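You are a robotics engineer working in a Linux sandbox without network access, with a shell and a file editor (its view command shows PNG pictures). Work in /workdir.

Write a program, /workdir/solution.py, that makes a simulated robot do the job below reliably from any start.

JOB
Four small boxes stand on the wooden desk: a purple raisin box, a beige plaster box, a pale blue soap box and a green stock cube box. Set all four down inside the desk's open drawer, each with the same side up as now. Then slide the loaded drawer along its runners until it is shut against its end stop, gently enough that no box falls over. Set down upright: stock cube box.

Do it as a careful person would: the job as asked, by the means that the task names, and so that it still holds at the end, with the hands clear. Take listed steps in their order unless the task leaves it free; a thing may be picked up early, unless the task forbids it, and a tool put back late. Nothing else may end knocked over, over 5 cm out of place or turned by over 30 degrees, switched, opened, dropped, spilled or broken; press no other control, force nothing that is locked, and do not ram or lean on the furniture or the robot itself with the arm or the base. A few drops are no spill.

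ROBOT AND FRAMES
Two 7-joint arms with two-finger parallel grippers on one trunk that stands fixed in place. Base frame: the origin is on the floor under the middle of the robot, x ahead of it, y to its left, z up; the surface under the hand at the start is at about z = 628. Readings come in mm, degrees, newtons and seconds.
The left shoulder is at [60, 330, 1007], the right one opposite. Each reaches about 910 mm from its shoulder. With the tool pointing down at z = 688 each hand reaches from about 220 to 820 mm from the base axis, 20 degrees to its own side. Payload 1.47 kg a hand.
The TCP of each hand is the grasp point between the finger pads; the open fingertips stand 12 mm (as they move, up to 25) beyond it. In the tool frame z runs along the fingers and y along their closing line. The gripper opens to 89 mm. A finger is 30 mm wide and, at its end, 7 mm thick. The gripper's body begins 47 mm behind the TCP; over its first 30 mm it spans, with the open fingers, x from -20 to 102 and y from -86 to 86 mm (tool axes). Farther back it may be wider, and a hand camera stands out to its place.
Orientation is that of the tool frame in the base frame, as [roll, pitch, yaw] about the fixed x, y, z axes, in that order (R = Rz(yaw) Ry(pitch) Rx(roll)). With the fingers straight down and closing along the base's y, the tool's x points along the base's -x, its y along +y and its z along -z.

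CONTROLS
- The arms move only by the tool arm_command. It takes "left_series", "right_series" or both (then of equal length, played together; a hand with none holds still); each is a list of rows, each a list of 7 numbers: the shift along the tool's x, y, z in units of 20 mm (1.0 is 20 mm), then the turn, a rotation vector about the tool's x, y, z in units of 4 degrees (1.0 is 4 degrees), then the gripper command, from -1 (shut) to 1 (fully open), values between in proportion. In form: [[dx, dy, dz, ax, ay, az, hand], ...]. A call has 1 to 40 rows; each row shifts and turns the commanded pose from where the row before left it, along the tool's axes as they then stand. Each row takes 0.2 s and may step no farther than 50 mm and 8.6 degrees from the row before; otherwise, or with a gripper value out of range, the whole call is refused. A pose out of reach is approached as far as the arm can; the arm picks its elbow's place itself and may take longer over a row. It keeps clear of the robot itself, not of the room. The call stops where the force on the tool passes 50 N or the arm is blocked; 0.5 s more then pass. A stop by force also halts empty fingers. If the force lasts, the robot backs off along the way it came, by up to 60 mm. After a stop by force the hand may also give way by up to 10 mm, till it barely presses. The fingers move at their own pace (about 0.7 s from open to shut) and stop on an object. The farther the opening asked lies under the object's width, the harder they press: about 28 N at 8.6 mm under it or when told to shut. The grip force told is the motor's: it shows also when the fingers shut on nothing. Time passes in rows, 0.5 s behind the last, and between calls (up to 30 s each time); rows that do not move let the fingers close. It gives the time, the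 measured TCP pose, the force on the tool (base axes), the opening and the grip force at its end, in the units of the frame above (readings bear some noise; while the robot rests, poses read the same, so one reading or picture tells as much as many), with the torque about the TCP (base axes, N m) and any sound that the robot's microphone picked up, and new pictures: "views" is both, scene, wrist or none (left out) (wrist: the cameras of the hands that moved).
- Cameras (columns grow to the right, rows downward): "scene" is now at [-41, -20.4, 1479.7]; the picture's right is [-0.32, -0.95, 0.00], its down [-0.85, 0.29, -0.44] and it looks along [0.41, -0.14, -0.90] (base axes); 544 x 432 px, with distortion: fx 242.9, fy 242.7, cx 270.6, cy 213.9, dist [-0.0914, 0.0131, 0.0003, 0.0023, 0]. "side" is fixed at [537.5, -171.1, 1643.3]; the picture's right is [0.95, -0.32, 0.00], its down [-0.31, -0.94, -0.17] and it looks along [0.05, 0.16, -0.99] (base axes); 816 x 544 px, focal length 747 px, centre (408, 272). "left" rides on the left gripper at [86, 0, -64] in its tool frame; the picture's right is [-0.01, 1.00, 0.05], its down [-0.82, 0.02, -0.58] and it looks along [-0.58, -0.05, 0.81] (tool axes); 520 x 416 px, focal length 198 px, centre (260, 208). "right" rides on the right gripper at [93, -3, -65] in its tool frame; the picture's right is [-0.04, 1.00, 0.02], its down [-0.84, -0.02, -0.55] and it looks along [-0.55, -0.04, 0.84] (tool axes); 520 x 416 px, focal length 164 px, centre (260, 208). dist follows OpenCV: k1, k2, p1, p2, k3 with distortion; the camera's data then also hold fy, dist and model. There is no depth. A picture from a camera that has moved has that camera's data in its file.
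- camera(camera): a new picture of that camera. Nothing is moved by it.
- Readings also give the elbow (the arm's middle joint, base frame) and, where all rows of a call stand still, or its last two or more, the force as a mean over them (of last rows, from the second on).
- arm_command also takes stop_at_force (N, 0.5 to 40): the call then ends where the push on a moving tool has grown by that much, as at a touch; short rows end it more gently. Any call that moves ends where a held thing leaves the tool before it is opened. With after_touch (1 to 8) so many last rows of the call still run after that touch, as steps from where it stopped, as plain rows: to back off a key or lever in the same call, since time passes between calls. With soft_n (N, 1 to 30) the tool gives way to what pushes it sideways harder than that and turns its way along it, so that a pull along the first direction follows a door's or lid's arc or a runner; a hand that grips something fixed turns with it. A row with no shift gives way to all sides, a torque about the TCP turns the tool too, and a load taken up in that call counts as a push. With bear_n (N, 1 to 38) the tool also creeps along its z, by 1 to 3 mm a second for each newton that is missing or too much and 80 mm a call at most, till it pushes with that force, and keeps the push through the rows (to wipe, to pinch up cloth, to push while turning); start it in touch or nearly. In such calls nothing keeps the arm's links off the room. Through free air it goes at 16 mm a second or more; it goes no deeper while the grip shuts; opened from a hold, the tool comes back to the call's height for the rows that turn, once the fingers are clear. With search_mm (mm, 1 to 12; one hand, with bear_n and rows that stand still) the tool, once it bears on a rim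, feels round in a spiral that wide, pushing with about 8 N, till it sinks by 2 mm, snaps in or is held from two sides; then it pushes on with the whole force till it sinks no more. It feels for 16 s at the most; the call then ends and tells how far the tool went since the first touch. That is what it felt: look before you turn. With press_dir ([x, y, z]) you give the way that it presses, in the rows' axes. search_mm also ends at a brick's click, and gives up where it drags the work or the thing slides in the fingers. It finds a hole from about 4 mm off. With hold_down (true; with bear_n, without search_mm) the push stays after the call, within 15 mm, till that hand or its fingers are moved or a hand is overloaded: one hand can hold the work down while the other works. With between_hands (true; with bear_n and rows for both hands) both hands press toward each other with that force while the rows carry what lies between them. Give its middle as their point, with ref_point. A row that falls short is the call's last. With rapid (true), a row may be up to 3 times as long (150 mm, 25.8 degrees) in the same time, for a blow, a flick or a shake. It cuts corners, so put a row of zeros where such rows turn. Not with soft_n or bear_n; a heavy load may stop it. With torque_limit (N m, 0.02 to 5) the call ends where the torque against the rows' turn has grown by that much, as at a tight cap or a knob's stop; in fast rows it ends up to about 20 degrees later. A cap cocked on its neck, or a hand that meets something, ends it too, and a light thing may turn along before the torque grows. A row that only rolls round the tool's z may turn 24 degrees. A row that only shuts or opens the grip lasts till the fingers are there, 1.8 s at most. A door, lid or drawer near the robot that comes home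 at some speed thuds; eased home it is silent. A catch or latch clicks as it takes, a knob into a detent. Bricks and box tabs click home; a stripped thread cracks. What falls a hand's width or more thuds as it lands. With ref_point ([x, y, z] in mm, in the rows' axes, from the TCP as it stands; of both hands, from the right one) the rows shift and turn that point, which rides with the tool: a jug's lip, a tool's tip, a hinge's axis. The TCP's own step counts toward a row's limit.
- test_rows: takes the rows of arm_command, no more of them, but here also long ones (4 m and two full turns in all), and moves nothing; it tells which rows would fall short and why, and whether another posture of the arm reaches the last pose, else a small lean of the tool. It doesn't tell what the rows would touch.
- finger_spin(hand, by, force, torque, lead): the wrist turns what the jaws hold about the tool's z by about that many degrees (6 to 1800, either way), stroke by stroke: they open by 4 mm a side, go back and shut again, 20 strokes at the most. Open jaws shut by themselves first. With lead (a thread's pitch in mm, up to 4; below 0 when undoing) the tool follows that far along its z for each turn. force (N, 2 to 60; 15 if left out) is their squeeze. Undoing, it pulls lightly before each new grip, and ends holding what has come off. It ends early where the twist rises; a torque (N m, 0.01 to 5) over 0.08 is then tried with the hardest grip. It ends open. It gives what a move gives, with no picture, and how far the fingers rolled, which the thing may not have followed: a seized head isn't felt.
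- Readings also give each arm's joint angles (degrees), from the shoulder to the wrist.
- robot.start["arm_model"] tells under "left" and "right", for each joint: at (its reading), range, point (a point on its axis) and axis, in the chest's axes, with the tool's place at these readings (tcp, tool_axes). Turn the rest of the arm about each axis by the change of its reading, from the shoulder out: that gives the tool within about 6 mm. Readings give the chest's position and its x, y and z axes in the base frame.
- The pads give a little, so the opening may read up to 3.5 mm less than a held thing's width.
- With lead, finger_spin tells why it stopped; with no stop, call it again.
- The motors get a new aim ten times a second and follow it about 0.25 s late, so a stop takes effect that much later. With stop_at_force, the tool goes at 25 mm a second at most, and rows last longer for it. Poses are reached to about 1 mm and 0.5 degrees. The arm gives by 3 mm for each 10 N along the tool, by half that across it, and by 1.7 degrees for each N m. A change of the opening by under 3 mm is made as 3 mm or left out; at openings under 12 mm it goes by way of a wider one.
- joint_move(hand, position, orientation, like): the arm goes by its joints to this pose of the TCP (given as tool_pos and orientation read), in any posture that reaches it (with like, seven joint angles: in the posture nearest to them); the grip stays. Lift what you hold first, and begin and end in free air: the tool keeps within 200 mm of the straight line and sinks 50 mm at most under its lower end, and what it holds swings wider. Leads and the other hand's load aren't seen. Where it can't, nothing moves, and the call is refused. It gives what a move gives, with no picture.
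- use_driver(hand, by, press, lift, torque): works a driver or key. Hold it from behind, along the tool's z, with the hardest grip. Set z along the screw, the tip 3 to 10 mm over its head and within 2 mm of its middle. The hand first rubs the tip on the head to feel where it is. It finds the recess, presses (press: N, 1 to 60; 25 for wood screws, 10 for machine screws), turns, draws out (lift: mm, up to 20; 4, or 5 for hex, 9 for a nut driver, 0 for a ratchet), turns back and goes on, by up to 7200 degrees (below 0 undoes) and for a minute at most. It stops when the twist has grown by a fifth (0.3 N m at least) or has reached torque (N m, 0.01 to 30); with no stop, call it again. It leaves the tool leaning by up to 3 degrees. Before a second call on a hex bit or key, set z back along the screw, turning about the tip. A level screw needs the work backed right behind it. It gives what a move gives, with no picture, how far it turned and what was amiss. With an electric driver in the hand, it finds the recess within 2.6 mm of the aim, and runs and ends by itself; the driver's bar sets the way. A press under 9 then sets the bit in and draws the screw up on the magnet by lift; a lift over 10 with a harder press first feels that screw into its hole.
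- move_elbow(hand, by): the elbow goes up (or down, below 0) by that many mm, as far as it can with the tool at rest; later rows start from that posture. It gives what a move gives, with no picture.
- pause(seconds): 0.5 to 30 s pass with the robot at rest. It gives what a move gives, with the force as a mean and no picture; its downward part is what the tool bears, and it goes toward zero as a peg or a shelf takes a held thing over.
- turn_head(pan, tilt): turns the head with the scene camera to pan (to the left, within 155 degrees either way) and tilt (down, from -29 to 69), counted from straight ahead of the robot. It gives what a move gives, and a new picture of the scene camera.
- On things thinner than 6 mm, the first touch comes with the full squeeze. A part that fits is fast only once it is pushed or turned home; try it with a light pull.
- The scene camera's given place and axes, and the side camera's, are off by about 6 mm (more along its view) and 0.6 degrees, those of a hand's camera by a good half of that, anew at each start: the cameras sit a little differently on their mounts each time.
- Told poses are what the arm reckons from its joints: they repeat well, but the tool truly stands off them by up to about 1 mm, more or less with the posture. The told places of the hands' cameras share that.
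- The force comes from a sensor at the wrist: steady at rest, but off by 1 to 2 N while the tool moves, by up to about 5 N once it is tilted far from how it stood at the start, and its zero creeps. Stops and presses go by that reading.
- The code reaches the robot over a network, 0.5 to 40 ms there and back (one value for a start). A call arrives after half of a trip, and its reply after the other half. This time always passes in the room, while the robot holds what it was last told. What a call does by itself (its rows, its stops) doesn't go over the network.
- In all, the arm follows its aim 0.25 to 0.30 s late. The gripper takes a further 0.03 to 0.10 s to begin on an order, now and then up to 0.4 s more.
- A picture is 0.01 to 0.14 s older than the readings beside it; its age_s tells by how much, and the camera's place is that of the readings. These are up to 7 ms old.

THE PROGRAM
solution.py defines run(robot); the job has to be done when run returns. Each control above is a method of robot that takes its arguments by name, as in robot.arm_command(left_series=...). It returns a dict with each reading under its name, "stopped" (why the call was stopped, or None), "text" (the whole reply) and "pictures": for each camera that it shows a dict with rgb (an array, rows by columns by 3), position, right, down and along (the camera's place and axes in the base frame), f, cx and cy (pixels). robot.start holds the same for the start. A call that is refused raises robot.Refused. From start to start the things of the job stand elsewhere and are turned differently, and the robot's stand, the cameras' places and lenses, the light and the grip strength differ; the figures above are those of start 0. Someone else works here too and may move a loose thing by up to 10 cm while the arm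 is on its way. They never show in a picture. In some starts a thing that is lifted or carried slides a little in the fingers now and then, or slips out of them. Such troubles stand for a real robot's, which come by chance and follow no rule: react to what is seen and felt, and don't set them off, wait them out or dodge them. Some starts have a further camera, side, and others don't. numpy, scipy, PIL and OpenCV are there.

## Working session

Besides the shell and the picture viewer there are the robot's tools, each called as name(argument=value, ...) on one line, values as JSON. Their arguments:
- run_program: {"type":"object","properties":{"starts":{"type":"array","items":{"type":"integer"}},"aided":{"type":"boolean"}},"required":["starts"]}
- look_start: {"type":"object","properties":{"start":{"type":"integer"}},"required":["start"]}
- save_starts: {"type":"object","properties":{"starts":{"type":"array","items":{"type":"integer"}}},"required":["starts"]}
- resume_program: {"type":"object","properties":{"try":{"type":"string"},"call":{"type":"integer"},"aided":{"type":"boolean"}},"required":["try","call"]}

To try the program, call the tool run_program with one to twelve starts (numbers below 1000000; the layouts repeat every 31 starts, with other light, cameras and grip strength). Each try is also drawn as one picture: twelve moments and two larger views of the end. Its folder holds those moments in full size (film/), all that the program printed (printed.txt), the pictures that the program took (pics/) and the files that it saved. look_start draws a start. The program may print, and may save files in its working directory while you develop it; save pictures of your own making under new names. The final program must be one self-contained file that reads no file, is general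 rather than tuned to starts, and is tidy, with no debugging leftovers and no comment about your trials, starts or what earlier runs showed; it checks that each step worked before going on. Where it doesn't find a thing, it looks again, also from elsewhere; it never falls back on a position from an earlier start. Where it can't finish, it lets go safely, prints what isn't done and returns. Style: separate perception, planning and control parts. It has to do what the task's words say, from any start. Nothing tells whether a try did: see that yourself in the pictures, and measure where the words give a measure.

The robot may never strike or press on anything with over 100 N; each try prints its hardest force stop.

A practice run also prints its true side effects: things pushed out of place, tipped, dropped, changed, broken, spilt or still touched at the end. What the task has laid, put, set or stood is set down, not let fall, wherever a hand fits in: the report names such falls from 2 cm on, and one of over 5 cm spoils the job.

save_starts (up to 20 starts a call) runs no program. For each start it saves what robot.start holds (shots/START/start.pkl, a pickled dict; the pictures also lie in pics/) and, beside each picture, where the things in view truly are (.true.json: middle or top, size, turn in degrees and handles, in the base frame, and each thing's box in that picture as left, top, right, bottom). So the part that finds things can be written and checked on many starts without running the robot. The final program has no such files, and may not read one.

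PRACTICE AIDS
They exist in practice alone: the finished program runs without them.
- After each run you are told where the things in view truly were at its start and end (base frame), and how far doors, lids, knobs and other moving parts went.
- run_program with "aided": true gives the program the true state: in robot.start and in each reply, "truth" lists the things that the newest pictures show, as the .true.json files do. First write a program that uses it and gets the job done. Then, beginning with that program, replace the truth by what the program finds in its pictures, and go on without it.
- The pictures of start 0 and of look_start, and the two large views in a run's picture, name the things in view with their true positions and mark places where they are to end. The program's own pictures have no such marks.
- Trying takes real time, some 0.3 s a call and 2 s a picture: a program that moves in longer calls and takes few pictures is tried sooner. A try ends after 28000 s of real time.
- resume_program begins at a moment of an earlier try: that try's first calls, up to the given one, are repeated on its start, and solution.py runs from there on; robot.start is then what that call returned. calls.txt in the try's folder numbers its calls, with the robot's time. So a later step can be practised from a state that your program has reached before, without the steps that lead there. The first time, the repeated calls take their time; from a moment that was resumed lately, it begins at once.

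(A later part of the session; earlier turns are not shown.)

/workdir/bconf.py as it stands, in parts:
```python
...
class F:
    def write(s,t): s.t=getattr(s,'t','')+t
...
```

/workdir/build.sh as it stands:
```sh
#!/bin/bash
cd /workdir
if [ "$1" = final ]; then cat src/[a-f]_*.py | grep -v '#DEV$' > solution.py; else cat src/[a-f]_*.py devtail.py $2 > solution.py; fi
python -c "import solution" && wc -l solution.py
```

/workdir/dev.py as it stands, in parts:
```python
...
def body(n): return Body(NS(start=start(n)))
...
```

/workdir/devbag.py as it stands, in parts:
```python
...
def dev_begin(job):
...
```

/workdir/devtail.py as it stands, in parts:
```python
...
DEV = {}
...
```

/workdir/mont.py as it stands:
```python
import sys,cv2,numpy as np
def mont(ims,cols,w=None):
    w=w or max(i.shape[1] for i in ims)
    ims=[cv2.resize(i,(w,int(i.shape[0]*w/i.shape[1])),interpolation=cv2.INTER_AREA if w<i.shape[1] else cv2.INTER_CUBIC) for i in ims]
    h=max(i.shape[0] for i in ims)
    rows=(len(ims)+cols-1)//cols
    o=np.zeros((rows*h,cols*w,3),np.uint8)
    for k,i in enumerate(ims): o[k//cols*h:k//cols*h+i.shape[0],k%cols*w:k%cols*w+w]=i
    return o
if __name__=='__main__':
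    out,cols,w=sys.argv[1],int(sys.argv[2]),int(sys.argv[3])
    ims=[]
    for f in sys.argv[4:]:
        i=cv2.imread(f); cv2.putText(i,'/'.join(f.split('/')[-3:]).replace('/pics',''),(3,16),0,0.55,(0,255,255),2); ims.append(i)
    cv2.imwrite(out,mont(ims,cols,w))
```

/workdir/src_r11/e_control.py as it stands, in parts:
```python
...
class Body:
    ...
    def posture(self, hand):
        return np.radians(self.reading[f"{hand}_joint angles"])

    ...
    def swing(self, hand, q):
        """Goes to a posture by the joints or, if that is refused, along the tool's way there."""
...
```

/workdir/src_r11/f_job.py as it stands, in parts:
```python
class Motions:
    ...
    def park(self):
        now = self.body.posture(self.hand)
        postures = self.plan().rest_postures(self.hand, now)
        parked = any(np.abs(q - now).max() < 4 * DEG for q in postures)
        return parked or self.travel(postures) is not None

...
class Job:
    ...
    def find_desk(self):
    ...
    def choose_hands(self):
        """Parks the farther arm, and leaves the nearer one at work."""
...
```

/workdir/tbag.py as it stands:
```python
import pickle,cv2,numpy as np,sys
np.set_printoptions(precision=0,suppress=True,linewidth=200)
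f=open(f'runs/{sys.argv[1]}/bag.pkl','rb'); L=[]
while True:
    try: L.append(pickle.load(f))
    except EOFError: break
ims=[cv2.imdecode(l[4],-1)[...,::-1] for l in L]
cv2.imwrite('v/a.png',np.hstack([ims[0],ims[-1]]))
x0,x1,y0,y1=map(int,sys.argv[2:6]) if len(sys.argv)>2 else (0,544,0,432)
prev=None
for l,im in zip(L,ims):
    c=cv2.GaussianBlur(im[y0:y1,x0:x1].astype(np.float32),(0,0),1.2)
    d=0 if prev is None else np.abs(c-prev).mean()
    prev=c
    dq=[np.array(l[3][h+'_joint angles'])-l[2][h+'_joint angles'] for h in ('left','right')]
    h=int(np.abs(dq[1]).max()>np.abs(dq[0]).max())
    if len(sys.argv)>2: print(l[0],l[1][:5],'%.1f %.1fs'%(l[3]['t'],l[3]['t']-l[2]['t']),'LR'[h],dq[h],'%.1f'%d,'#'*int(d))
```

View /workdir/v/a.png

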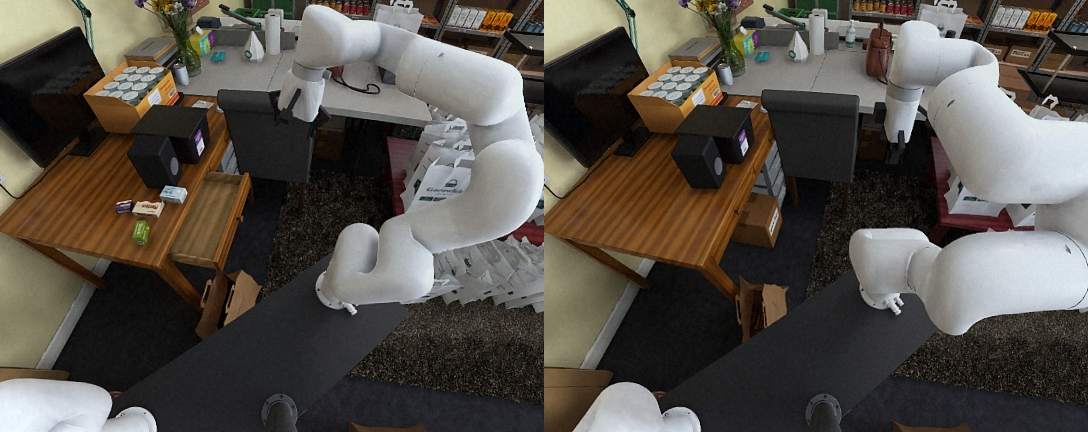

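```bash
cd /workdir && python tbag.py 013_start147 190 265 268 335 | cut -c1-110
```

```text
10 joint 32.2 15.8s R [-76.  -4.  43.  12.  18.   5.  24.] 0.0 
11 joint 34.3 2.1s R [-72.  -5.  40.  12.  16.   6.  26.] 1.9 #
12 joint 36.7 2.4s L [ 28.  -3.   5.  14.   1. -20. -80.] 1.1 #
13 joint 39.0 2.3s L [ 16.  -4.  18.  15.   2. -21. -80.] 1.3 #
16 joint 41.4 1.4s L [ 29.  20. -11. -14.   7. -12.  -9.] 3.4 ###
19 joint 43.6 1.2s L [-22.   6.   0. -12.  10.  19. -22.] 3.6 ###
20 joint 44.8 1.2s L [-22.   6.   0. -12.  10.  19. -21.] 1.0 
23 joint 56.6 10.8s L [ 31.  -6.  -8.  15. -29.  -9.  67.] 1.0 
26 arm_c 59.4 1.7s R [ 0.  0. -0.  0.  0.  0.  0.] 0.9 
27 arm_c 60.2 0.8s L [ 0. -0. -0.  0.  0. -0.  1.] 0.9 
28 arm_c 64.3 4.1s L [ -0.   8.   0.   4.   0. -12.   0.] 1.0 #
31 arm_c 66.6 1.2s L [ 0.  0.  0. -0.  0.  0.  0.] 0.9 
32 arm_c 68.8 2.2s L [ 0. -8.  0. -4. -1. 12. -0.] 0.9 
33 arm_c 69.9 1.1s L [0. 0. 0. 0. 0. 0. 0.] 0.9 
34 arm_c 70.8 0.9s L [0. 0. 0. 0. 0. 0. 0.] 0.9 
35 joint 72.3 1.5s L [ -2. -27.   4.  23.   4. -16. -15.] 1.0 #
38 joint 74.5 1.2s L [ 14.  20.   3. -14.   7. -13.  -9.] 3.3 ###
41 joint 76.8 1.3s L [-21.   6.  -0. -12.  10.  19. -22.] 3.5 ###
42 joint 78.7 1.9s L [-22.   6.   0. -12.   9.  19. -22.] 7.2 #######
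45 joint 81.7 2.0s L [ 3.  1. -2.  4. -2. 11. 22.] 10.5 ##########
48 joint 85.7 3.0s L [   8.  -33.    9.   51.    5.  -60. -102.] 16.9 ################
51 joint 88.5 1.8s L [ 14.  20.  -9. -34. -18.  31.  49.] 1.2 #
52 joint 90.2 1.7s L [ 12.  19.  -8. -33. -19.  30.  50.] 3.1 ###
55 joint 101.1 9.9s L [-16.  -9.   4.  21.   4. -19.  41.] 3.2 ###
58 arm_c 103.9 1.8s L [ 0.  0.  0.  0.  0. -0.  0.] 1.2 #
59 arm_c 104.7 0.8s L [ 0. -0.  0. -0.  0.  0.  0.] 1.3 #
60 arm_c 109.2 4.5s L [  0.   8.   0.   4.  -0. -11.   1.] 1.6 #
63 arm_c 112.0 1.8s L [ 0.  0. -0. -0.  0.  0.  0.] 1.0 
64 arm_c 113.1 1.1s L [0. 0. 0. 0. 0. 0. 0.] 1.2 #
65 arm_c 114.7 1.6s L [-0. -3.  0. -1.  0.  4.  0.] 2.5 ##
66 arm_c 122.4 7.7s L [ 14.  25.  21. -41. -19.  18. -76.] 4.5 ####
68 arm_c 128.2 5.8s L [  1.  12.  -2.  -0.  -2. -12.   1.] 1.5 #
69 arm_c 131.3 3.1s L [ 0.  2. -0. -2. -0. -0. -0.] 1.2 #
70 arm_c 132.5 1.2s L [0. 0. 0. 0. 0. 0. 0.] 1.1 #
71 arm_c 134.8 2.3s L [  0. -11.   2.   4.   2.   8.   2.] 1.2 #
72 arm_c 136.2 1.4s L [-0. -0.  0.  0.  0. -0. -0.] 1.2 #
75 joint 142.2 5.0s L [-18. -26.  -3.  20.   4.   6.   1.] 4.8 ####
76 joint 143.6 1.4s L [-16. -27.  -6.  20.   6.   5.  -1.] 2.6 ##
77 joint 145.6 2.0s L [-16. -26.  -6.  20.   5.   5.  -0.] 1.4 #
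78 joint 146.9 1.3s L [-15. -26.  -6.  20.   5.   5.   1.] 1.9 #
79 joint 148.9 2.0s R [ 16.  23.   0. -20.   1.  -7.   0.] 1.7 #
80 joint 150.1 1.2s R [  9.  24.   8. -20.   1.  -6.   0.] 2.5 ##
81 joint 151.7 1.6s R [ 18.  25.  -2. -30.   1.   2.  34.] 2.5 ##
82 joint 153.2 1.5s R [ 18.  20.  -2.  -8.   1. -15. -33.] 2.2 ##
83 joint 156.0 2.8s R [  1.   4.  -2.   6.   2. -10.  65.] 3.1 ###
86 arm_c 158.5 1.5s L [0. 0. 0. 0. 0. 0. 0.] 2.5 ##
87 arm_c 159.2 0.7s R [ 0.  0.  0. -0. -0.  0.  0.] 3.0 ###
88 arm_c 162.6 3.4s R [-0.  5.  1.  2.  0. -8. -0.] 3.6 ###
91 arm_c 165.2 1.6s L [0. 0. 0. 0. 0. 0. 0.] 1.6 #
92 arm_c 166.4 1.2s L [0. 0. 0. 0. 0. 0. 0.] 1.3 #
93 arm_c 168.4 2.0s R [-0. -4.  0. -0. -0.  5.  1.] 1.0 #
94 arm_c 176.2 7.8s R [-35. -18.  13.  30.   2.   1. -67.] 1.1 #
96 arm_c 182.5 6.3s R [  1.  16.  -1.  -2.  -2. -14.  -2.] 1.9 #
97 arm_c 185.4 2.9s R [ 0.  2. -0. -1.  0. -1.  0.] 1.2 #
98 arm_c 186.6 1.2s R [ 0.  0.  0.  0.  0. -0.  0.] 1.1 #
99 arm_c 188.7 2.1s R [ -1. -12.   1.   3.  -0.   9.   2.] 3.2 ###
100 arm_c 189.9 1.2s R [ 0.  0.  0. -0.  0.  0. -0.] 1.3 #
103 joint 194.7 3.8s R [-13. -43.  -9.  21.  -2.  22.  -0.] 1.6 #
104 joint 197.1 2.4s R [-14. -42.  -6.  20.  -4.  22.   1.] 3.4 ###
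105 joint 199.1 2.0s L [ 13.  25.  -1. -21.   0.  -6.  20.] 1.1 #
106 joint 200.3 1.2s L [  6.  26.   7. -21.  -1.  -6.  20.] 2.8 ##
107 joint 201.7 1.4s L [ 16.  25.  -3. -21.  -0.  -6.  20.] 1.5 #
108 joint 202.9 1.2s L [ 13.  25.   0. -21.  -0.  -6.  20.] 3.9 ###
111 arm_c 206.2 2.2s L [ 0.  1.  0. -1.  0.  0.  0.] 1.5 #
112 arm_c 206.9 0.7s L [ 0. -0. -0.  1.  0. -0.  0.] 2.9 ##
113 arm_c 210.1 3.2s L [ 0.  5. -0.  0. -0. -5. -0.] 2.7 ##
116 arm_c 213.0 1.9s L [0. 0. 0. 0. 0. 0. 0.] 1.3 #
117 arm_c 214.2 1.2s L [ 0.  0. -0.  0.  0.  0.  0.] 1.0 
118 arm_c 215.9 1.7s L [ 0. -3.  0. -1.  0.  4.  0.] 2.5 ##
119 arm_c 220.5 4.6s L [ -2. -29.  16.  53.  -4. -19. -47.] 2.5 ##
120 arm_c 225.0 4.5s L [ 16.  36.   6. -44. -13.  15. -33.] 3.4 ###
122 arm_c 226.8 1.8s L [ 1.  4. -1. -2. -0. -1. -0.] 1.7 #
123 arm_c 228.9 2.1s L [ 0.  1. -0. -1.  0. -0. -0.] 1.6 #
124 arm_c 230.0 1.1s L [-0. -0.  0.  1. -0. -0.  0.] 1.1 #
125 arm_c 232.2 2.2s L [ -2. -10.   2.   5.   2.   5.   0.] 3.3 ###
126 arm_c 233.3 1.1s L [0. 0. 0. 0. 0. 0. 0.] 1.0 #
129 joint 237.3 2.9s L [-16. -26.  -6.  19.   4.   6.   0.] 3.7 ###
130 joint 238.6 1.3s L [-15. -26.  -7.  18.   5.   7.  -0.] 3.2 ###
131 joint 239.8 1.2s L [-15. -26.  -8.  19.   4.   6.   0.] 2.7 ##
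132 joint 241.2 1.4s L [-16. -26.  -6.  18.   4.   7.   0.] 1.5 #
133 joint 242.8 1.6s R [ 25.  37.   3. -22.   3. -21.  30.] 1.9 #
134 joint 244.1 1.3s R [ 14.  18.  -0. -11.   2. -11.  15.] 3.3 ###
135 joint 245.2 1.1s R [ 13.  18.   1. -11.   1. -10.  15.] 1.5 #
136 joint 246.2 1.0s R [-0.  3.  0.  2.  0. -5. -0.] 1.5 #
139 arm_c 249.5 2.3s R [-0. -0.  0.  0.  0. -0. -0.] 2.1 ##
140 arm_c 250.5 1.0s R [-0.  4. -0. -6. -0.  2. -0.] 1.1 #
141 arm_c 253.8 3.3s R [ 0.  7.  0.  1.  0. -8. -0.] 3.7 ###
144 arm_c 256.8 1.9s L [0. 0. 0. 0. 0. 0. 0.] 1.1 #
145 arm_c 258.5 1.7s R [ 0.  0.  0.  0.  0.  0. -0.] 1.4 #
146 arm_c 260.0 1.5s R [-0. -4.  0.  0. -0.  4.  1.] 3.2 ###
147 arm_c 267.7 7.7s R [ -2. -27.   9.  44.   4. -16. -12.] 3.5 ###
149 arm_c 273.7 6.0s R [  0.  21.  -1.  -3.  -2. -17.  -2.] 2.9 ##
150 arm_c 276.7 3.0s R [ 0.  3. -0. -1. -0. -2. -0.] 2.6 ##
151 arm_c 277.9 1.2s R [-0. -0.  0.  0.  0. -0.  0.] 2.0 #
152 arm_c 280.0 2.1s R [ -2. -16.   2.   4.   1.  12.   2.] 2.5 ##
153 arm_c 281.1 1.1s R [ 0.  0.  0.  0.  0. -0.  0.] 1.0 
156 joint 284.3 2.1s R [  3.   5.  -5. -32.   1.  31. -27.] 3.7 ###
157 joint 285.6 1.3s R [  5.   5.  -6. -32.   1.  30. -27.] 1.2 #
160 joint 288.7 2.0s R [-16. -34.  -4.  55.   7. -24.  14.] 1.4 #
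163 joint 291.4 1.7s R [ 13.  24.   1. -36. -10.   8.  20.] 2.3 ##
164 joint 292.9 1.5s R [ 15.  23.  -1. -34. -10.   7.  20.] 2.3 ##
167 arm_c 307.4 13.4s L [-0.  0. -0.  0.  0.  0.  0.] 3.6 ###
168 joint 309.1 1.7s R [-36. -12.  11.  30.  35.  -1.  41.] 3.7 ###
169 joint 310.7 1.6s R [-36.  -3.  12.  44.  38. -22. -33.] 2.4 ##
170 joint 312.5 1.8s R [ 2. 14. -2. -6.  2. -5. 56.] 1.4 #
171 arm_c 313.3 0.8s R [-0. -0.  0.  0.  0. -0. -1.] 2.7 ##
172 arm_c 315.4 2.1s R [ 2.  1.  0. -2. -0. -0.  2.] 3.2 ###
173 arm_c 319.8 4.4s R [  9.   7.   2. -12.   1.  -5.   8.] 1.6 #
174 arm_c 324.1 4.3s R [ 11.   8.  -1. -16.  -4.  -2.  11.] 2.3 ##
175 arm_c 328.8 4.7s R [ 1.  1.  0. -2.  0. -1.  0.] 2.1 ##
176 arm_c 332.0 3.2s R [ 0. -0. -0. -0. -1.  0.  1.] 3.1 ###
177 arm_c 333.7 1.7s R [-5. -4.  1.  8.  3. -0. -6.] 3.8 ###
178 arm_c 335.3 1.6s L [ 0.  0.  0.  0.  0. -0.  0.] 3.3 ###
179 joint 338.1 2.8s R [ 32. -52. -20.  36. -55. -14. 106.] 4.1 ####
182 arm_c 340.5 1.4s R [0. 0. 0. 0. 0. 0. 0.] 1.4 #
183 joint 342.7 2.2s R [-24. -24.  -2.   0.  -8.  35. -28.] 3.3 ###
184 joint 344.1 1.4s R [-24. -24.  -3.   0.  -8.  35. -28.] 2.1 ##
```

```bash
cd /workdir && cat >> tbag.py <<'P'
if len(sys.argv)>6:
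    from mont import mont
    M=[]
    for l,im in zip(L,ims):
        if l[0] in eval(sys.argv[6]):
            c=cv2.resize(np.ascontiguousarray(im[y0-20:y1+20,x0-20:x1+20]),None,fx=2.2,fy=2.2,interpolation=cv2.INTER_CUBIC); c=np.clip(c*1.7,0,255).astype(np.uint8); cv2.putText(c,str(l[0]),(4,18),0,.6,(0,255,255),2); M.append(c)
    cv2.imwrite('v/a.png',mont(M,6))
P
python tbag.py 013_start147 190 265 268 335 "[10,13,16,19,35,38,41,42,45,48,51,52,55,66,75,80,100,120,140,160,170,177,179,184]" > /dev/null; cat runs/013_start147/say.txt | cut -c1-150 | head -40
```

```text
[0 #0] desk 0.73 0.19 90 [ 568.4 1046.9  740.4    1.3  196.9]
[0 #0] desk 0.76 0.0 69 [470.  990.  740.    2.3 100. ]
[0 #0] desk 0.7 0.13 127 [459.5 845.6 740.1   0.6  55.9]
[0 #0] desk 0.79 0.06 158 [477.5 917.7 740.    0.8 120.7]
[16 #9] desk 1.78 0.79 416 [ 655.  -103.6  741.4    0.8  202.9]
[16 #9] desk 0.95 0.11 191 [443.6 866.9 740.    0.6  52.1]
[16 #9] desk 0.93 0.24 79 [594.3 961.9 739.5   1.7 104.9]
[16 #9] desk 1.27 0.58 207 [820.8 457.8 739.3  -0.8  11.7]
[39 #13] off [-17.  -0.  17.   0.  -0.  -0.   0.] True
[46 #22] found raisin box False 0.91 217 [236.1  84.5  11. ] [60.5 42.4 21.9] 0
[46 #22] found plaster box False 0.89 180 [135.   72.2  12.4] [100.8  65.6  24.9] 0
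[46 #22] found soap box False 0.95 229 [63.3 -6.8 15.1] [87.7 56.1 30.1] 0
[46 #22] found stock cube box False 0.87 162 [ 98.6 185.3  24.9] [69.  29.8 49.8] 0
[46 #22]   err rai 1.0/0 pla 1.1/-0 soa 1.1/0 sto 1.3/-0
[46 #22] plan stock cube box left cost 0.0 tilt 0 gap 62 
[58 #25] confirm stock cube box 0.99 80 1.1
[58 #25]   err sto 1.1/0
[65 #30] confirm stock cube box 0.32 78 17.7
[65 #30]   err sto 84.2/1
[70 #33] TROUBLE the stock cube box does not show where it was expected
[86 #48] off [-5.  0.  5. -0.  0.  0. -0.] True
[91 #54] found stock cube box False 0.92 341 [179.3 205.1  25.2] [69.4 29.5 50.2] 0
[91 #54] side stock cube box [0. 0. 1.] [([0, 0, -1], -0.12), ([0, 0, -1], -0.07), ([0, 0, 1], 0.29), ([0, 0, 1], 0.64)]
[91 #54]   err rai 0.8/0 pla 0.5/-0 soa 0.6/0 sto 0.2/1
[91 #54] plan stock cube box left cost 0.0 tilt 0 gap 61 
[102 #57] confirm stock cube box 1.0 79 0.9
[102 #57]   err sto 0.2/1
[110 #62] confirm stock cube box 0.99 80 1.8
[110 #62]   err sto 0.3/1
[113 #64] grip 28.8 29.4 7.6 [-0.2  0.2  0.4]
[122 #67]   held [-0.2 -0.5  0.7] 0
[131 #69] set -0.1 [-0.1  0.3  0.2] 28.8
[137 #74] confirm stock cube box 0.95 80 1.8
[137 #74]   err sto 1.9/-0
[137 #74] plan plaster box right cost 0.8 tilt 14 gap 89 
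[150 #80] off [-6.  0.  6. -0. -0.  0.  0.] False
[157 #85] confirm plaster box 0.89 73 2.5
[157 #85]   err pla 0.6/-0
[164 #90] confirm plaster box 0.62 76 1.0
[164 #90]   err pla 0.6/-0
```

View /workdir/v/a.png

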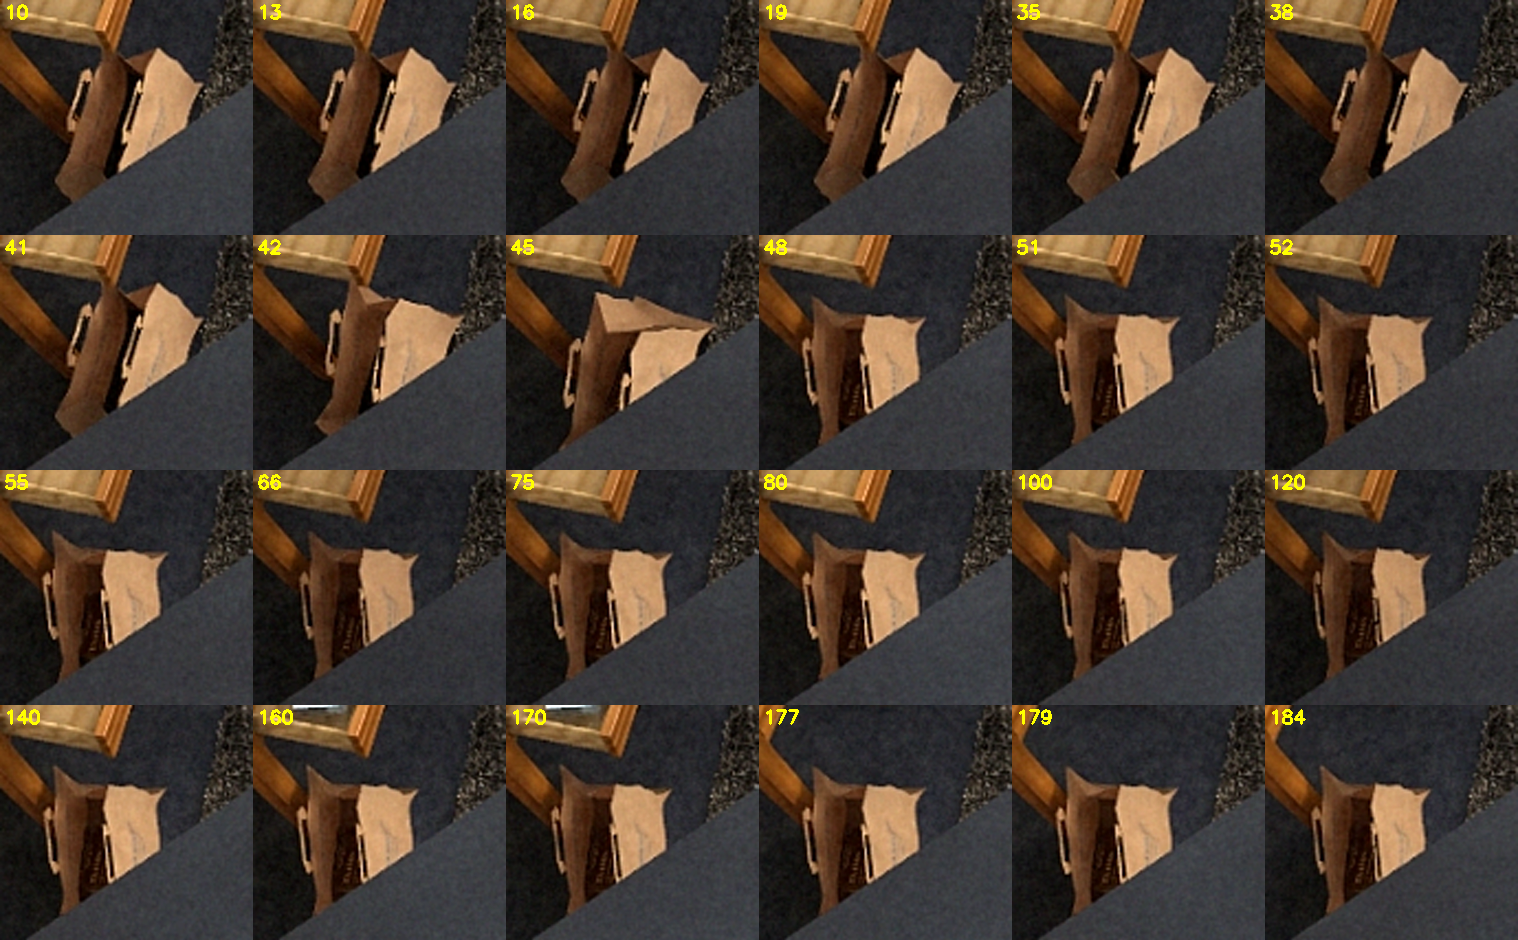

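```bash
cd /workdir && python - <<'P'
import cv2,numpy as np,glob
from mont import mont
M=[]
for f in ['runs/013_start147/pics/000_right.png','runs/013_start147/pics/000_left.png','shots/23/pics/000_right.png','shots/23/pics/000_left.png']:
    g=glob.glob(f) or glob.glob(f.replace('000_','*'))
    im=cv2.imread(g[0]); im=(255*(im/255)**.55).astype(np.uint8); M.append(cv2.resize(im,None,fx=1.5,fy=1.5,interpolation=cv2.INTER_CUBIC))
cv2.imwrite('v/a.png',mont(M,2))
P
```

```text
(no output)
```

View /workdir/v/a.png

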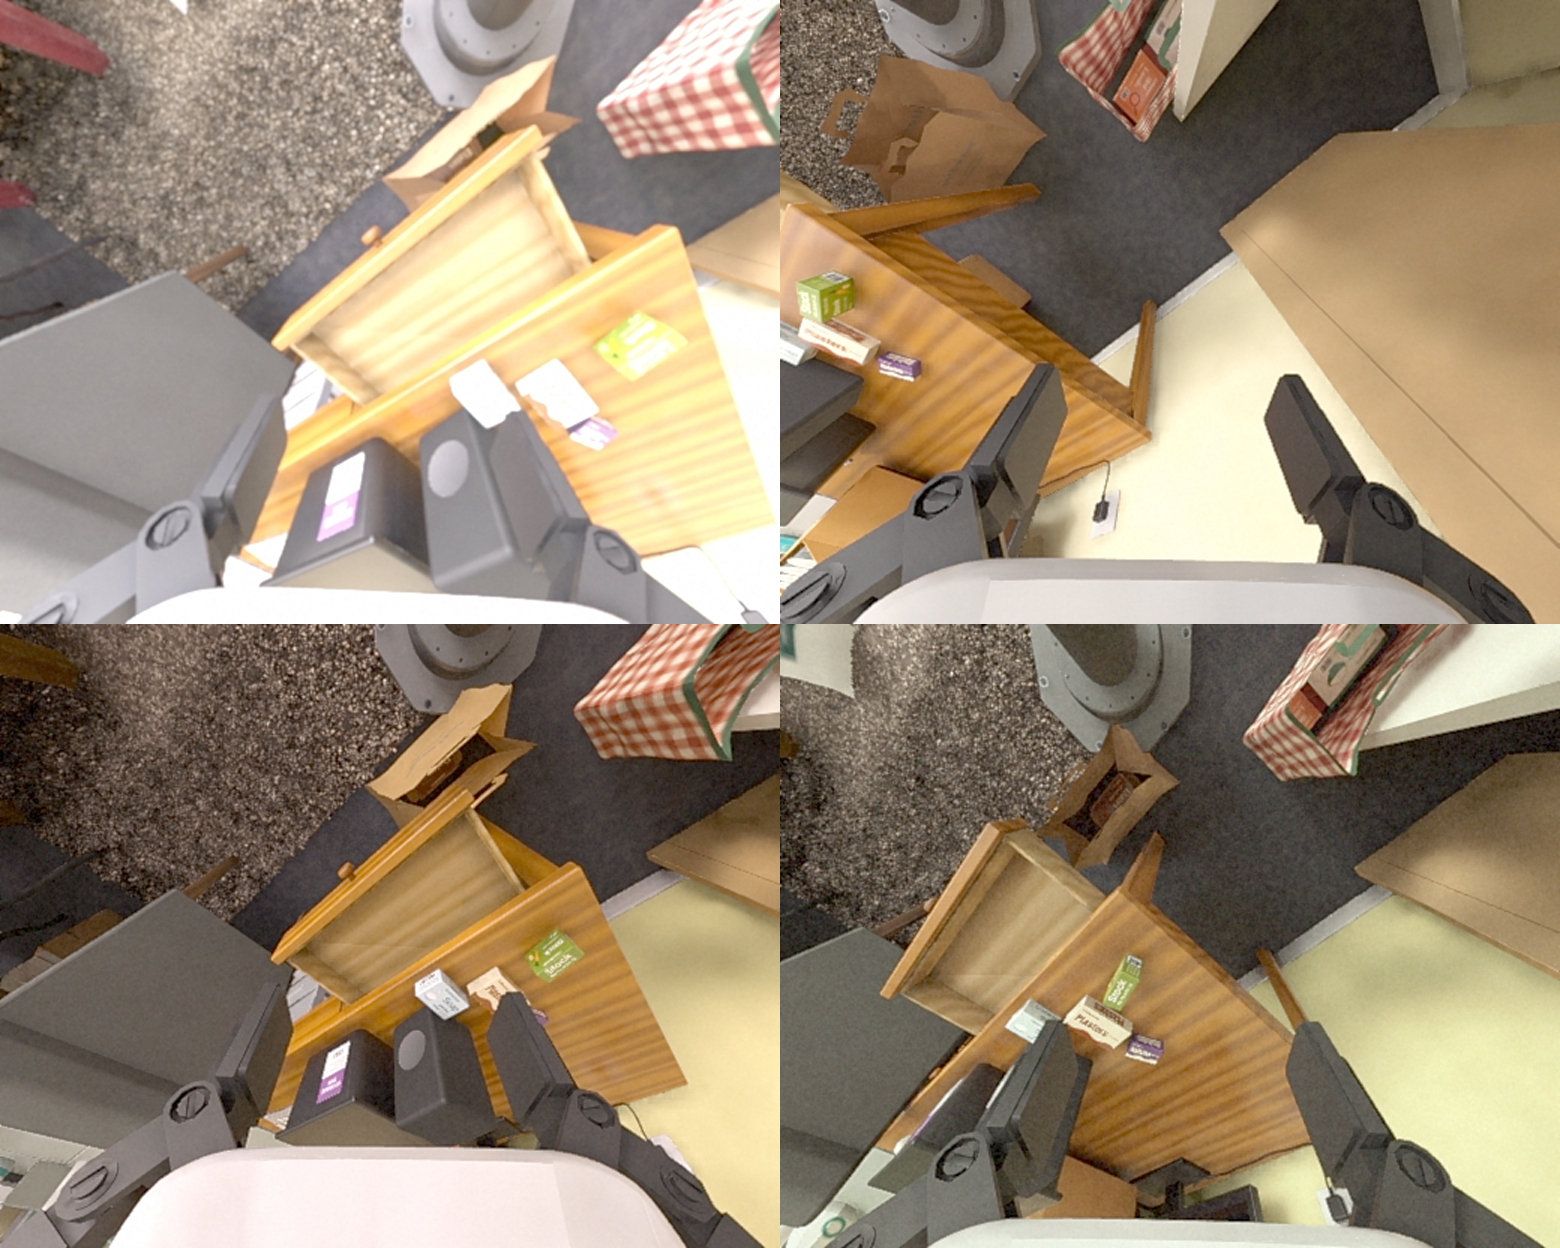

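```bash
cd /workdir && cat > solution.py <<'P'
def run(robot):
    robot.turn_head(pan=0, tilt=65)
    rows = [[0, 0, 0, 0, 0, s * 0.1, 1] for s in [1] * 20 + [-1] * 20]
    for i in range(40):
        robot.arm_command(left_series=rows)
P
```

```text
(no output)
```

run_program(starts=[147,23,54], aided=true)

```text
start 147: the program ran to its end; ended at 342 s after 41 calls; force stops 0; side effects: none; picture: runs/014_start147/film.png
truly, at the start (base frame, mm): box of raisins middle [763.0, 125.0, 755.0], turned 67.0 degrees; inside of the left desk drawer top [651.0, -101.0, 636.0], turned -46.0 degrees; box of plasters middle [699.0, 46.0, 756.0], turned 48.0 degrees; soap box middle [703.0, -61.0, 759.0], turned 44.0 degrees; stock cube box middle [595.0, 102.0, 769.0], turned 151.0 degrees; left desk drawer middle [645.0, -107.0, 651.0], slid to 200.0 (shut 0.0, open 300.0); living room door lever middle [152.0, 744.0, 1024.0], turned to -0.0 degrees (shut 0.0, open 40.0); speaker middle [816.0, -63.0, 839.0], turned -38.0 degrees; storage box lid middle [962.0, -192.0, 900.0], turned -46.0 degrees
truly, at the end (base frame, mm): box of raisins middle [763.0, 125.0, 755.0], turned 67.0 degrees; inside of the left desk drawer top [651.0, -101.0, 636.0], turned -46.0 degrees; box of plasters middle [699.0, 46.0, 756.0], turned 48.0 degrees; soap box middle [703.0, -61.0, 759.0], turned 44.0 degrees; stock cube box middle [595.0, 102.0, 769.0], turned 151.0 degrees; left desk drawer middle [645.0, -107.0, 651.0], slid to 200.0 (shut 0.0, open 300.0); living room door lever middle [152.0, 744.0, 1024.0], turned to -0.0 degrees (shut 0.0, open 40.0); speaker middle [816.0, -63.0, 839.0], turned -38.0 degrees; storage box lid middle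 [962.0, -192.0, 900.0], turned -46.0 degrees
truly, parts that move: left desk drawer slides from 0 (shut) to 300 (open) mm: 200 at the start, 200 to 200 on the way, 200 at the end; living room door lever turns from 0 (shut) to 40 (open) degrees: -0 at the start, -0 to -0 on the way, -0 at the end

start 23: the program ran to its end; ended at 344 s after 41 calls; force stops 0; side effects: none; picture: runs/014_start23/film.png
truly, at the start (base frame, mm): box of raisins middle [763.0, 125.0, 755.0], turned 67.0 degrees; inside of the left desk drawer top [651.0, -101.0, 636.0], turned -46.0 degrees; box of plasters middle [699.0, 46.0, 756.0], turned 48.0 degrees; soap box middle [703.0, -61.0, 759.0], turned 44.0 degrees; stock cube box middle [595.0, 102.0, 769.0], turned 151.0 degrees; left desk drawer middle [645.0, -107.0, 651.0], slid to 200.0 (shut 0.0, open 300.0)
truly, at the end (base frame, mm): box of raisins middle [763.0, 125.0, 755.0], turned 67.0 degrees; inside of the left desk drawer top [651.0, -101.0, 636.0], turned -46.0 degrees; box of plasters middle [699.0, 46.0, 756.0], turned 48.0 degrees; soap box middle [703.0, -61.0, 759.0], turned 44.0 degrees; stock cube box middle [595.0, 102.0, 769.0], turned 151.0 degrees; left desk drawer middle [645.0, -107.0, 651.0], slid to 200.0 (shut 0.0, open 300.0)
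truly, parts that move: left desk drawer slides from 0 (shut) to 300 (open) mm: 200 at the start, 200 to 200 on the way, 200 at the end

start 54: the program ran to its end; ended at 344 s after 41 calls; force stops 0; side effects: none; picture: runs/014_start54/film.png
truly, at the start (base frame, mm): box of raisins middle [763.0, 125.0, 755.0], turned 67.0 degrees; inside of the left desk drawer top [651.0, -101.0, 636.0], turned -46.0 degrees; box of plasters middle [699.0, 46.0, 756.0], turned 48.0 degrees; soap box middle [703.0, -61.0, 759.0], turned 44.0 degrees; stock cube box middle [595.0, 102.0, 769.0], turned 151.0 degrees; left desk drawer middle [645.0, -107.0, 651.0], slid to 200.0 (shut 0.0, open 300.0)
truly, at the end (base frame, mm): box of raisins middle [763.0, 125.0, 755.0], turned 67.0 degrees; inside of the left desk drawer top [651.0, -101.0, 636.0], turned -46.0 degrees; box of plasters middle [699.0, 46.0, 756.0], turned 48.0 degrees; soap box middle [703.0, -61.0, 759.0], turned 44.0 degrees; stock cube box middle [595.0, 102.0, 769.0], turned 151.0 degrees; left desk drawer middle [645.0, -107.0, 651.0], slid to 200.0 (shut 0.0, open 300.0)
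truly, parts that move: left desk drawer slides from 0 (shut) to 300 (open) mm: 200 at the start, 200 to 200 on the way, 200 at the end
```

```bash
cd /workdir && cat > devexp.py <<'P'

def run(robot):
    job = Job(robot); dev_begin(job); body = job.body
    job.find_desk(); job.choose_hands(); m = job.motions
    robot.turn_head(pan=0, tilt=65)
    def bag():
        im = np.asarray(robot.camera(camera='scene')['pictures']['scene']['rgb'])[215:258, 245:320].astype(np.float32)
        im = cv2.GaussianBlur(im, (0, 0), 1.2); d = np.abs(im - DEV.setdefault('im', im)).mean(); return round(float(d), 1)
    bag()
    m.park(); q = body.posture(m.hand); print(m.hand, np.degrees(q).round())
    for i in range(12):
        for k in range(3):
            body.swing(m.hand, q + np.radians([25, 30, 0, -25, 0, 0, 0])); body.swing(m.hand, q)
        print(bag(), end=' ')
P
./build.sh dev devexp.py
```

```text
2527 solution.py
```

run_program(starts=[147,23], aided=true)

```text
start 147: the program ran to its end; ended at 158 s after 98 calls; force stops 0; side effects: kraft bag was pushed out of place; picture: runs/015_start147/film.png
truly, at the start (base frame, mm): box of raisins middle [763.0, 125.0, 755.0], turned 67.0 degrees; inside of the left desk drawer top [651.0, -101.0, 636.0], turned -46.0 degrees; box of plasters middle [699.0, 46.0, 756.0], turned 48.0 degrees; soap box middle [703.0, -61.0, 759.0], turned 44.0 degrees; stock cube box middle [595.0, 102.0, 769.0], turned 151.0 degrees; left desk drawer middle [645.0, -107.0, 651.0], slid to 200.0 (shut 0.0, open 300.0); living room door lever middle [152.0, 744.0, 1024.0], turned to -0.0 degrees (shut 0.0, open 40.0); speaker middle [816.0, -63.0, 839.0], turned -38.0 degrees; storage box lid middle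 [962.0, -192.0, 900.0], turned -46.0 degrees
truly, at the end (base frame, mm): box of raisins middle [763.0, 125.0, 755.0], turned 67.0 degrees; inside of the left desk drawer top [651.0, -101.0, 636.0], turned -46.0 degrees; box of plasters middle [699.0, 46.0, 756.0], turned 48.0 degrees; soap box middle [703.0, -61.0, 759.0], turned 44.0 degrees; stock cube box middle [595.0, 102.0, 769.0], turned 151.0 degrees; left desk drawer middle [645.0, -107.0, 651.0], slid to 200.0 (shut 0.0, open 300.0); living room door lever middle [152.0, 744.0, 1024.0], turned to -0.0 degrees (shut 0.0, open 40.0)
truly, parts that move: left desk drawer slides from 0 (shut) to 300 (open) mm: 200 at the start, 200 to 200 on the way, 200 at the end; living room door lever turns from 0 (shut) to 40 (open) degrees: -0 at the start, -0 to -0 on the way, -0 at the end
left [-21. -42.   1. 135.   0.  87.  89.]
1.0 0.9 8.7 27.9 23.9 23.8 24.3 24.3 24.6 24.4 24.5 24.6

start 23: the program ran to its end; ended at 128 s after 90 calls; force stops 0; side effects: none; picture: runs/015_start23/film.png
truly, at the start (base frame, mm): box of raisins middle [763.0, 125.0, 755.0], turned 67.0 degrees; inside of the left desk drawer top [651.0, -101.0, 636.0], turned -46.0 degrees; box of plasters middle [699.0, 46.0, 756.0], turned 48.0 degrees; soap box middle [703.0, -61.0, 759.0], turned 44.0 degrees; stock cube box middle [595.0, 102.0, 769.0], turned 151.0 degrees; left desk drawer middle [645.0, -107.0, 651.0], slid to 200.0 (shut 0.0, open 300.0)
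truly, at the end (base frame, mm): box of raisins middle [763.0, 125.0, 755.0], turned 67.0 degrees; inside of the left desk drawer top [651.0, -101.0, 636.0], turned -46.0 degrees; box of plasters middle [699.0, 46.0, 756.0], turned 48.0 degrees; soap box middle [703.0, -61.0, 759.0], turned 44.0 degrees; stock cube box middle [595.0, 102.0, 769.0], turned 151.0 degrees; left desk drawer middle [645.0, -107.0, 651.0], slid to 200.0 (shut 0.0, open 300.0)
truly, parts that move: left desk drawer slides from 0 (shut) to 300 (open) mm: 200 at the start, 200 to 200 on the way, 200 at the end
left [-33. -42.  -1. 135.  -1.  87. -89.]
0.5 0.5 0.5 0.5 0.5 0.5 0.5 0.6 0.5 0.6 0.5 0.6
```

```bash
cd /workdir && python - <<'P'
s=open('devexp.py').read()
s=s.replace("""        for k in range(3):
            body.swing(m.hand, q + np.radians([25, 30, 0, -25, 0, 0, 0])); body.swing(m.hand, q)
""","""        for k in range(3):
            for a in (1,2,3,4,5,4,3,2,1,0): body.swing(m.hand, q + a / 5 * np.radians([25, 30, 0, -25, 0, 0, 0]))
""")
open('devexp.py','w').write(s)
P
./build.sh dev devexp.py
```

```text
2527 solution.py
```

run_program(starts=[147], aided=true)

```text
start 147: the program ran to its end; ended at 386 s after 386 calls; force stops 0; side effects: kraft bag was pushed out of place; picture: runs/016_start147/film.png
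truly, at the start (base frame, mm): box of raisins middle [763.0, 125.0, 755.0], turned 67.0 degrees; inside of the left desk drawer top [651.0, -101.0, 636.0], turned -46.0 degrees; box of plasters middle [699.0, 46.0, 756.0], turned 48.0 degrees; soap box middle [703.0, -61.0, 759.0], turned 44.0 degrees; stock cube box middle [595.0, 102.0, 769.0], turned 151.0 degrees; left desk drawer middle [645.0, -107.0, 651.0], slid to 200.0 (shut 0.0, open 300.0); living room door lever middle [152.0, 744.0, 1024.0], turned to -0.0 degrees (shut 0.0, open 40.0); speaker middle [816.0, -63.0, 839.0], turned -38.0 degrees; storage box lid middle [962.0, -192.0, 900.0], turned -46.0 degrees
truly, at the end (base frame, mm): box of raisins middle [763.0, 125.0, 755.0], turned 67.0 degrees; inside of the left desk drawer top [651.0, -101.0, 636.0], turned -46.0 degrees; box of plasters middle [699.0, 46.0, 756.0], turned 48.0 degrees; soap box middle [703.0, -61.0, 759.0], turned 44.0 degrees; stock cube box middle [595.0, 102.0, 769.0], turned 151.0 degrees; left desk drawer middle [645.0, -107.0, 651.0], slid to 200.0 (shut 0.0, open 300.0); living room door lever middle [152.0, 744.0, 1024.0], turned to -0.0 degrees (shut 0.0, open 40.0)
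truly, parts that move: left desk drawer slides from 0 (shut) to 300 (open) mm: 200 at the start, 200 to 200 on the way, 200 at the end; living room door lever turns from 0 (shut) to 40 (open) degrees: -0 at the start, -0 to -0 on the way, -0 at the end
left [-21. -42.   1. 135.   1.  87.  89.]
1.0 29.1 28.6 29.5 29.1 28.1 27.9 28.6 28.6 28.7 27.5 30.4
```

```bash
cd /workdir && diff -rq src src_r11; cat > solution.py <<'P'
import numpy as np, cv2
def run(robot):
    robot.turn_head(pan=0, tilt=65)
    D = {}
    def bag():
        im = np.asarray(robot.camera(camera='scene')['pictures']['scene']['rgb'])[215:258, 245:320].astype(np.float32)
        im = cv2.GaussianBlur(im, (0, 0), 1.2); return round(float(np.abs(im - D.setdefault('im', im)).mean()), 1)
    bag()
    v = np.sin(np.arange(40) / 40 * 2 * np.pi)
    rows = [[0.5 * s, 0, -0.4 * s, 0, 0, 0, 1] for s in v.tolist()]
    for i in range(36):
        robot.arm_command(left_series=rows)
        if i % 3 == 2: print(bag(), end=' ')
P
```

```text
(no output)
```

run_program(starts=[147], aided=true)

```text
start 147: the program ran to its end; ended at 308 s after 50 calls; force stops 0; side effects: none; picture: runs/017_start147/film.png
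truly, at the start (base frame, mm): box of raisins middle [763.0, 125.0, 755.0], turned 67.0 degrees; inside of the left desk drawer top [651.0, -101.0, 636.0], turned -46.0 degrees; box of plasters middle [699.0, 46.0, 756.0], turned 48.0 degrees; soap box middle [703.0, -61.0, 759.0], turned 44.0 degrees; stock cube box middle [595.0, 102.0, 769.0], turned 151.0 degrees; left desk drawer middle [645.0, -107.0, 651.0], slid to 200.0 (shut 0.0, open 300.0); living room door lever middle [152.0, 744.0, 1024.0], turned to -0.0 degrees (shut 0.0, open 40.0); speaker middle [816.0, -63.0, 839.0], turned -38.0 degrees; storage box lid middle [962.0, -192.0, 900.0], turned -46.0 degrees
truly, at the end (base frame, mm): box of raisins middle [763.0, 125.0, 755.0], turned 67.0 degrees; inside of the left desk drawer top [651.0, -101.0, 636.0], turned -46.0 degrees; box of plasters middle [699.0, 46.0, 756.0], turned 48.0 degrees; soap box middle [703.0, -61.0, 759.0], turned 44.0 degrees; stock cube box middle [595.0, 102.0, 769.0], turned 151.0 degrees; left desk drawer middle [645.0, -107.0, 651.0], slid to 200.0 (shut 0.0, open 300.0); living room door lever middle [132.0, 724.0, 1024.0], turned to -0.0 degrees (shut 0.0, open 40.0); speaker middle [816.0, -63.0, 839.0], turned -38.0 degrees; storage box lid middle [962.0, -192.0, 900.0], turned -46.0 degrees
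truly, parts that move: left desk drawer slides from 0 (shut) to 300 (open) mm: 200 at the start, 200 to 200 on the way, 200 at the end; living room door lever turns from 0 (shut) to 40 (open) degrees: -0 at the start, -0 to -0 on the way, -0 at the end
1.0 1.0 1.0 1.0 1.0 1.0 1.1 1.1 1.0 1.0 1.1 1.0
```

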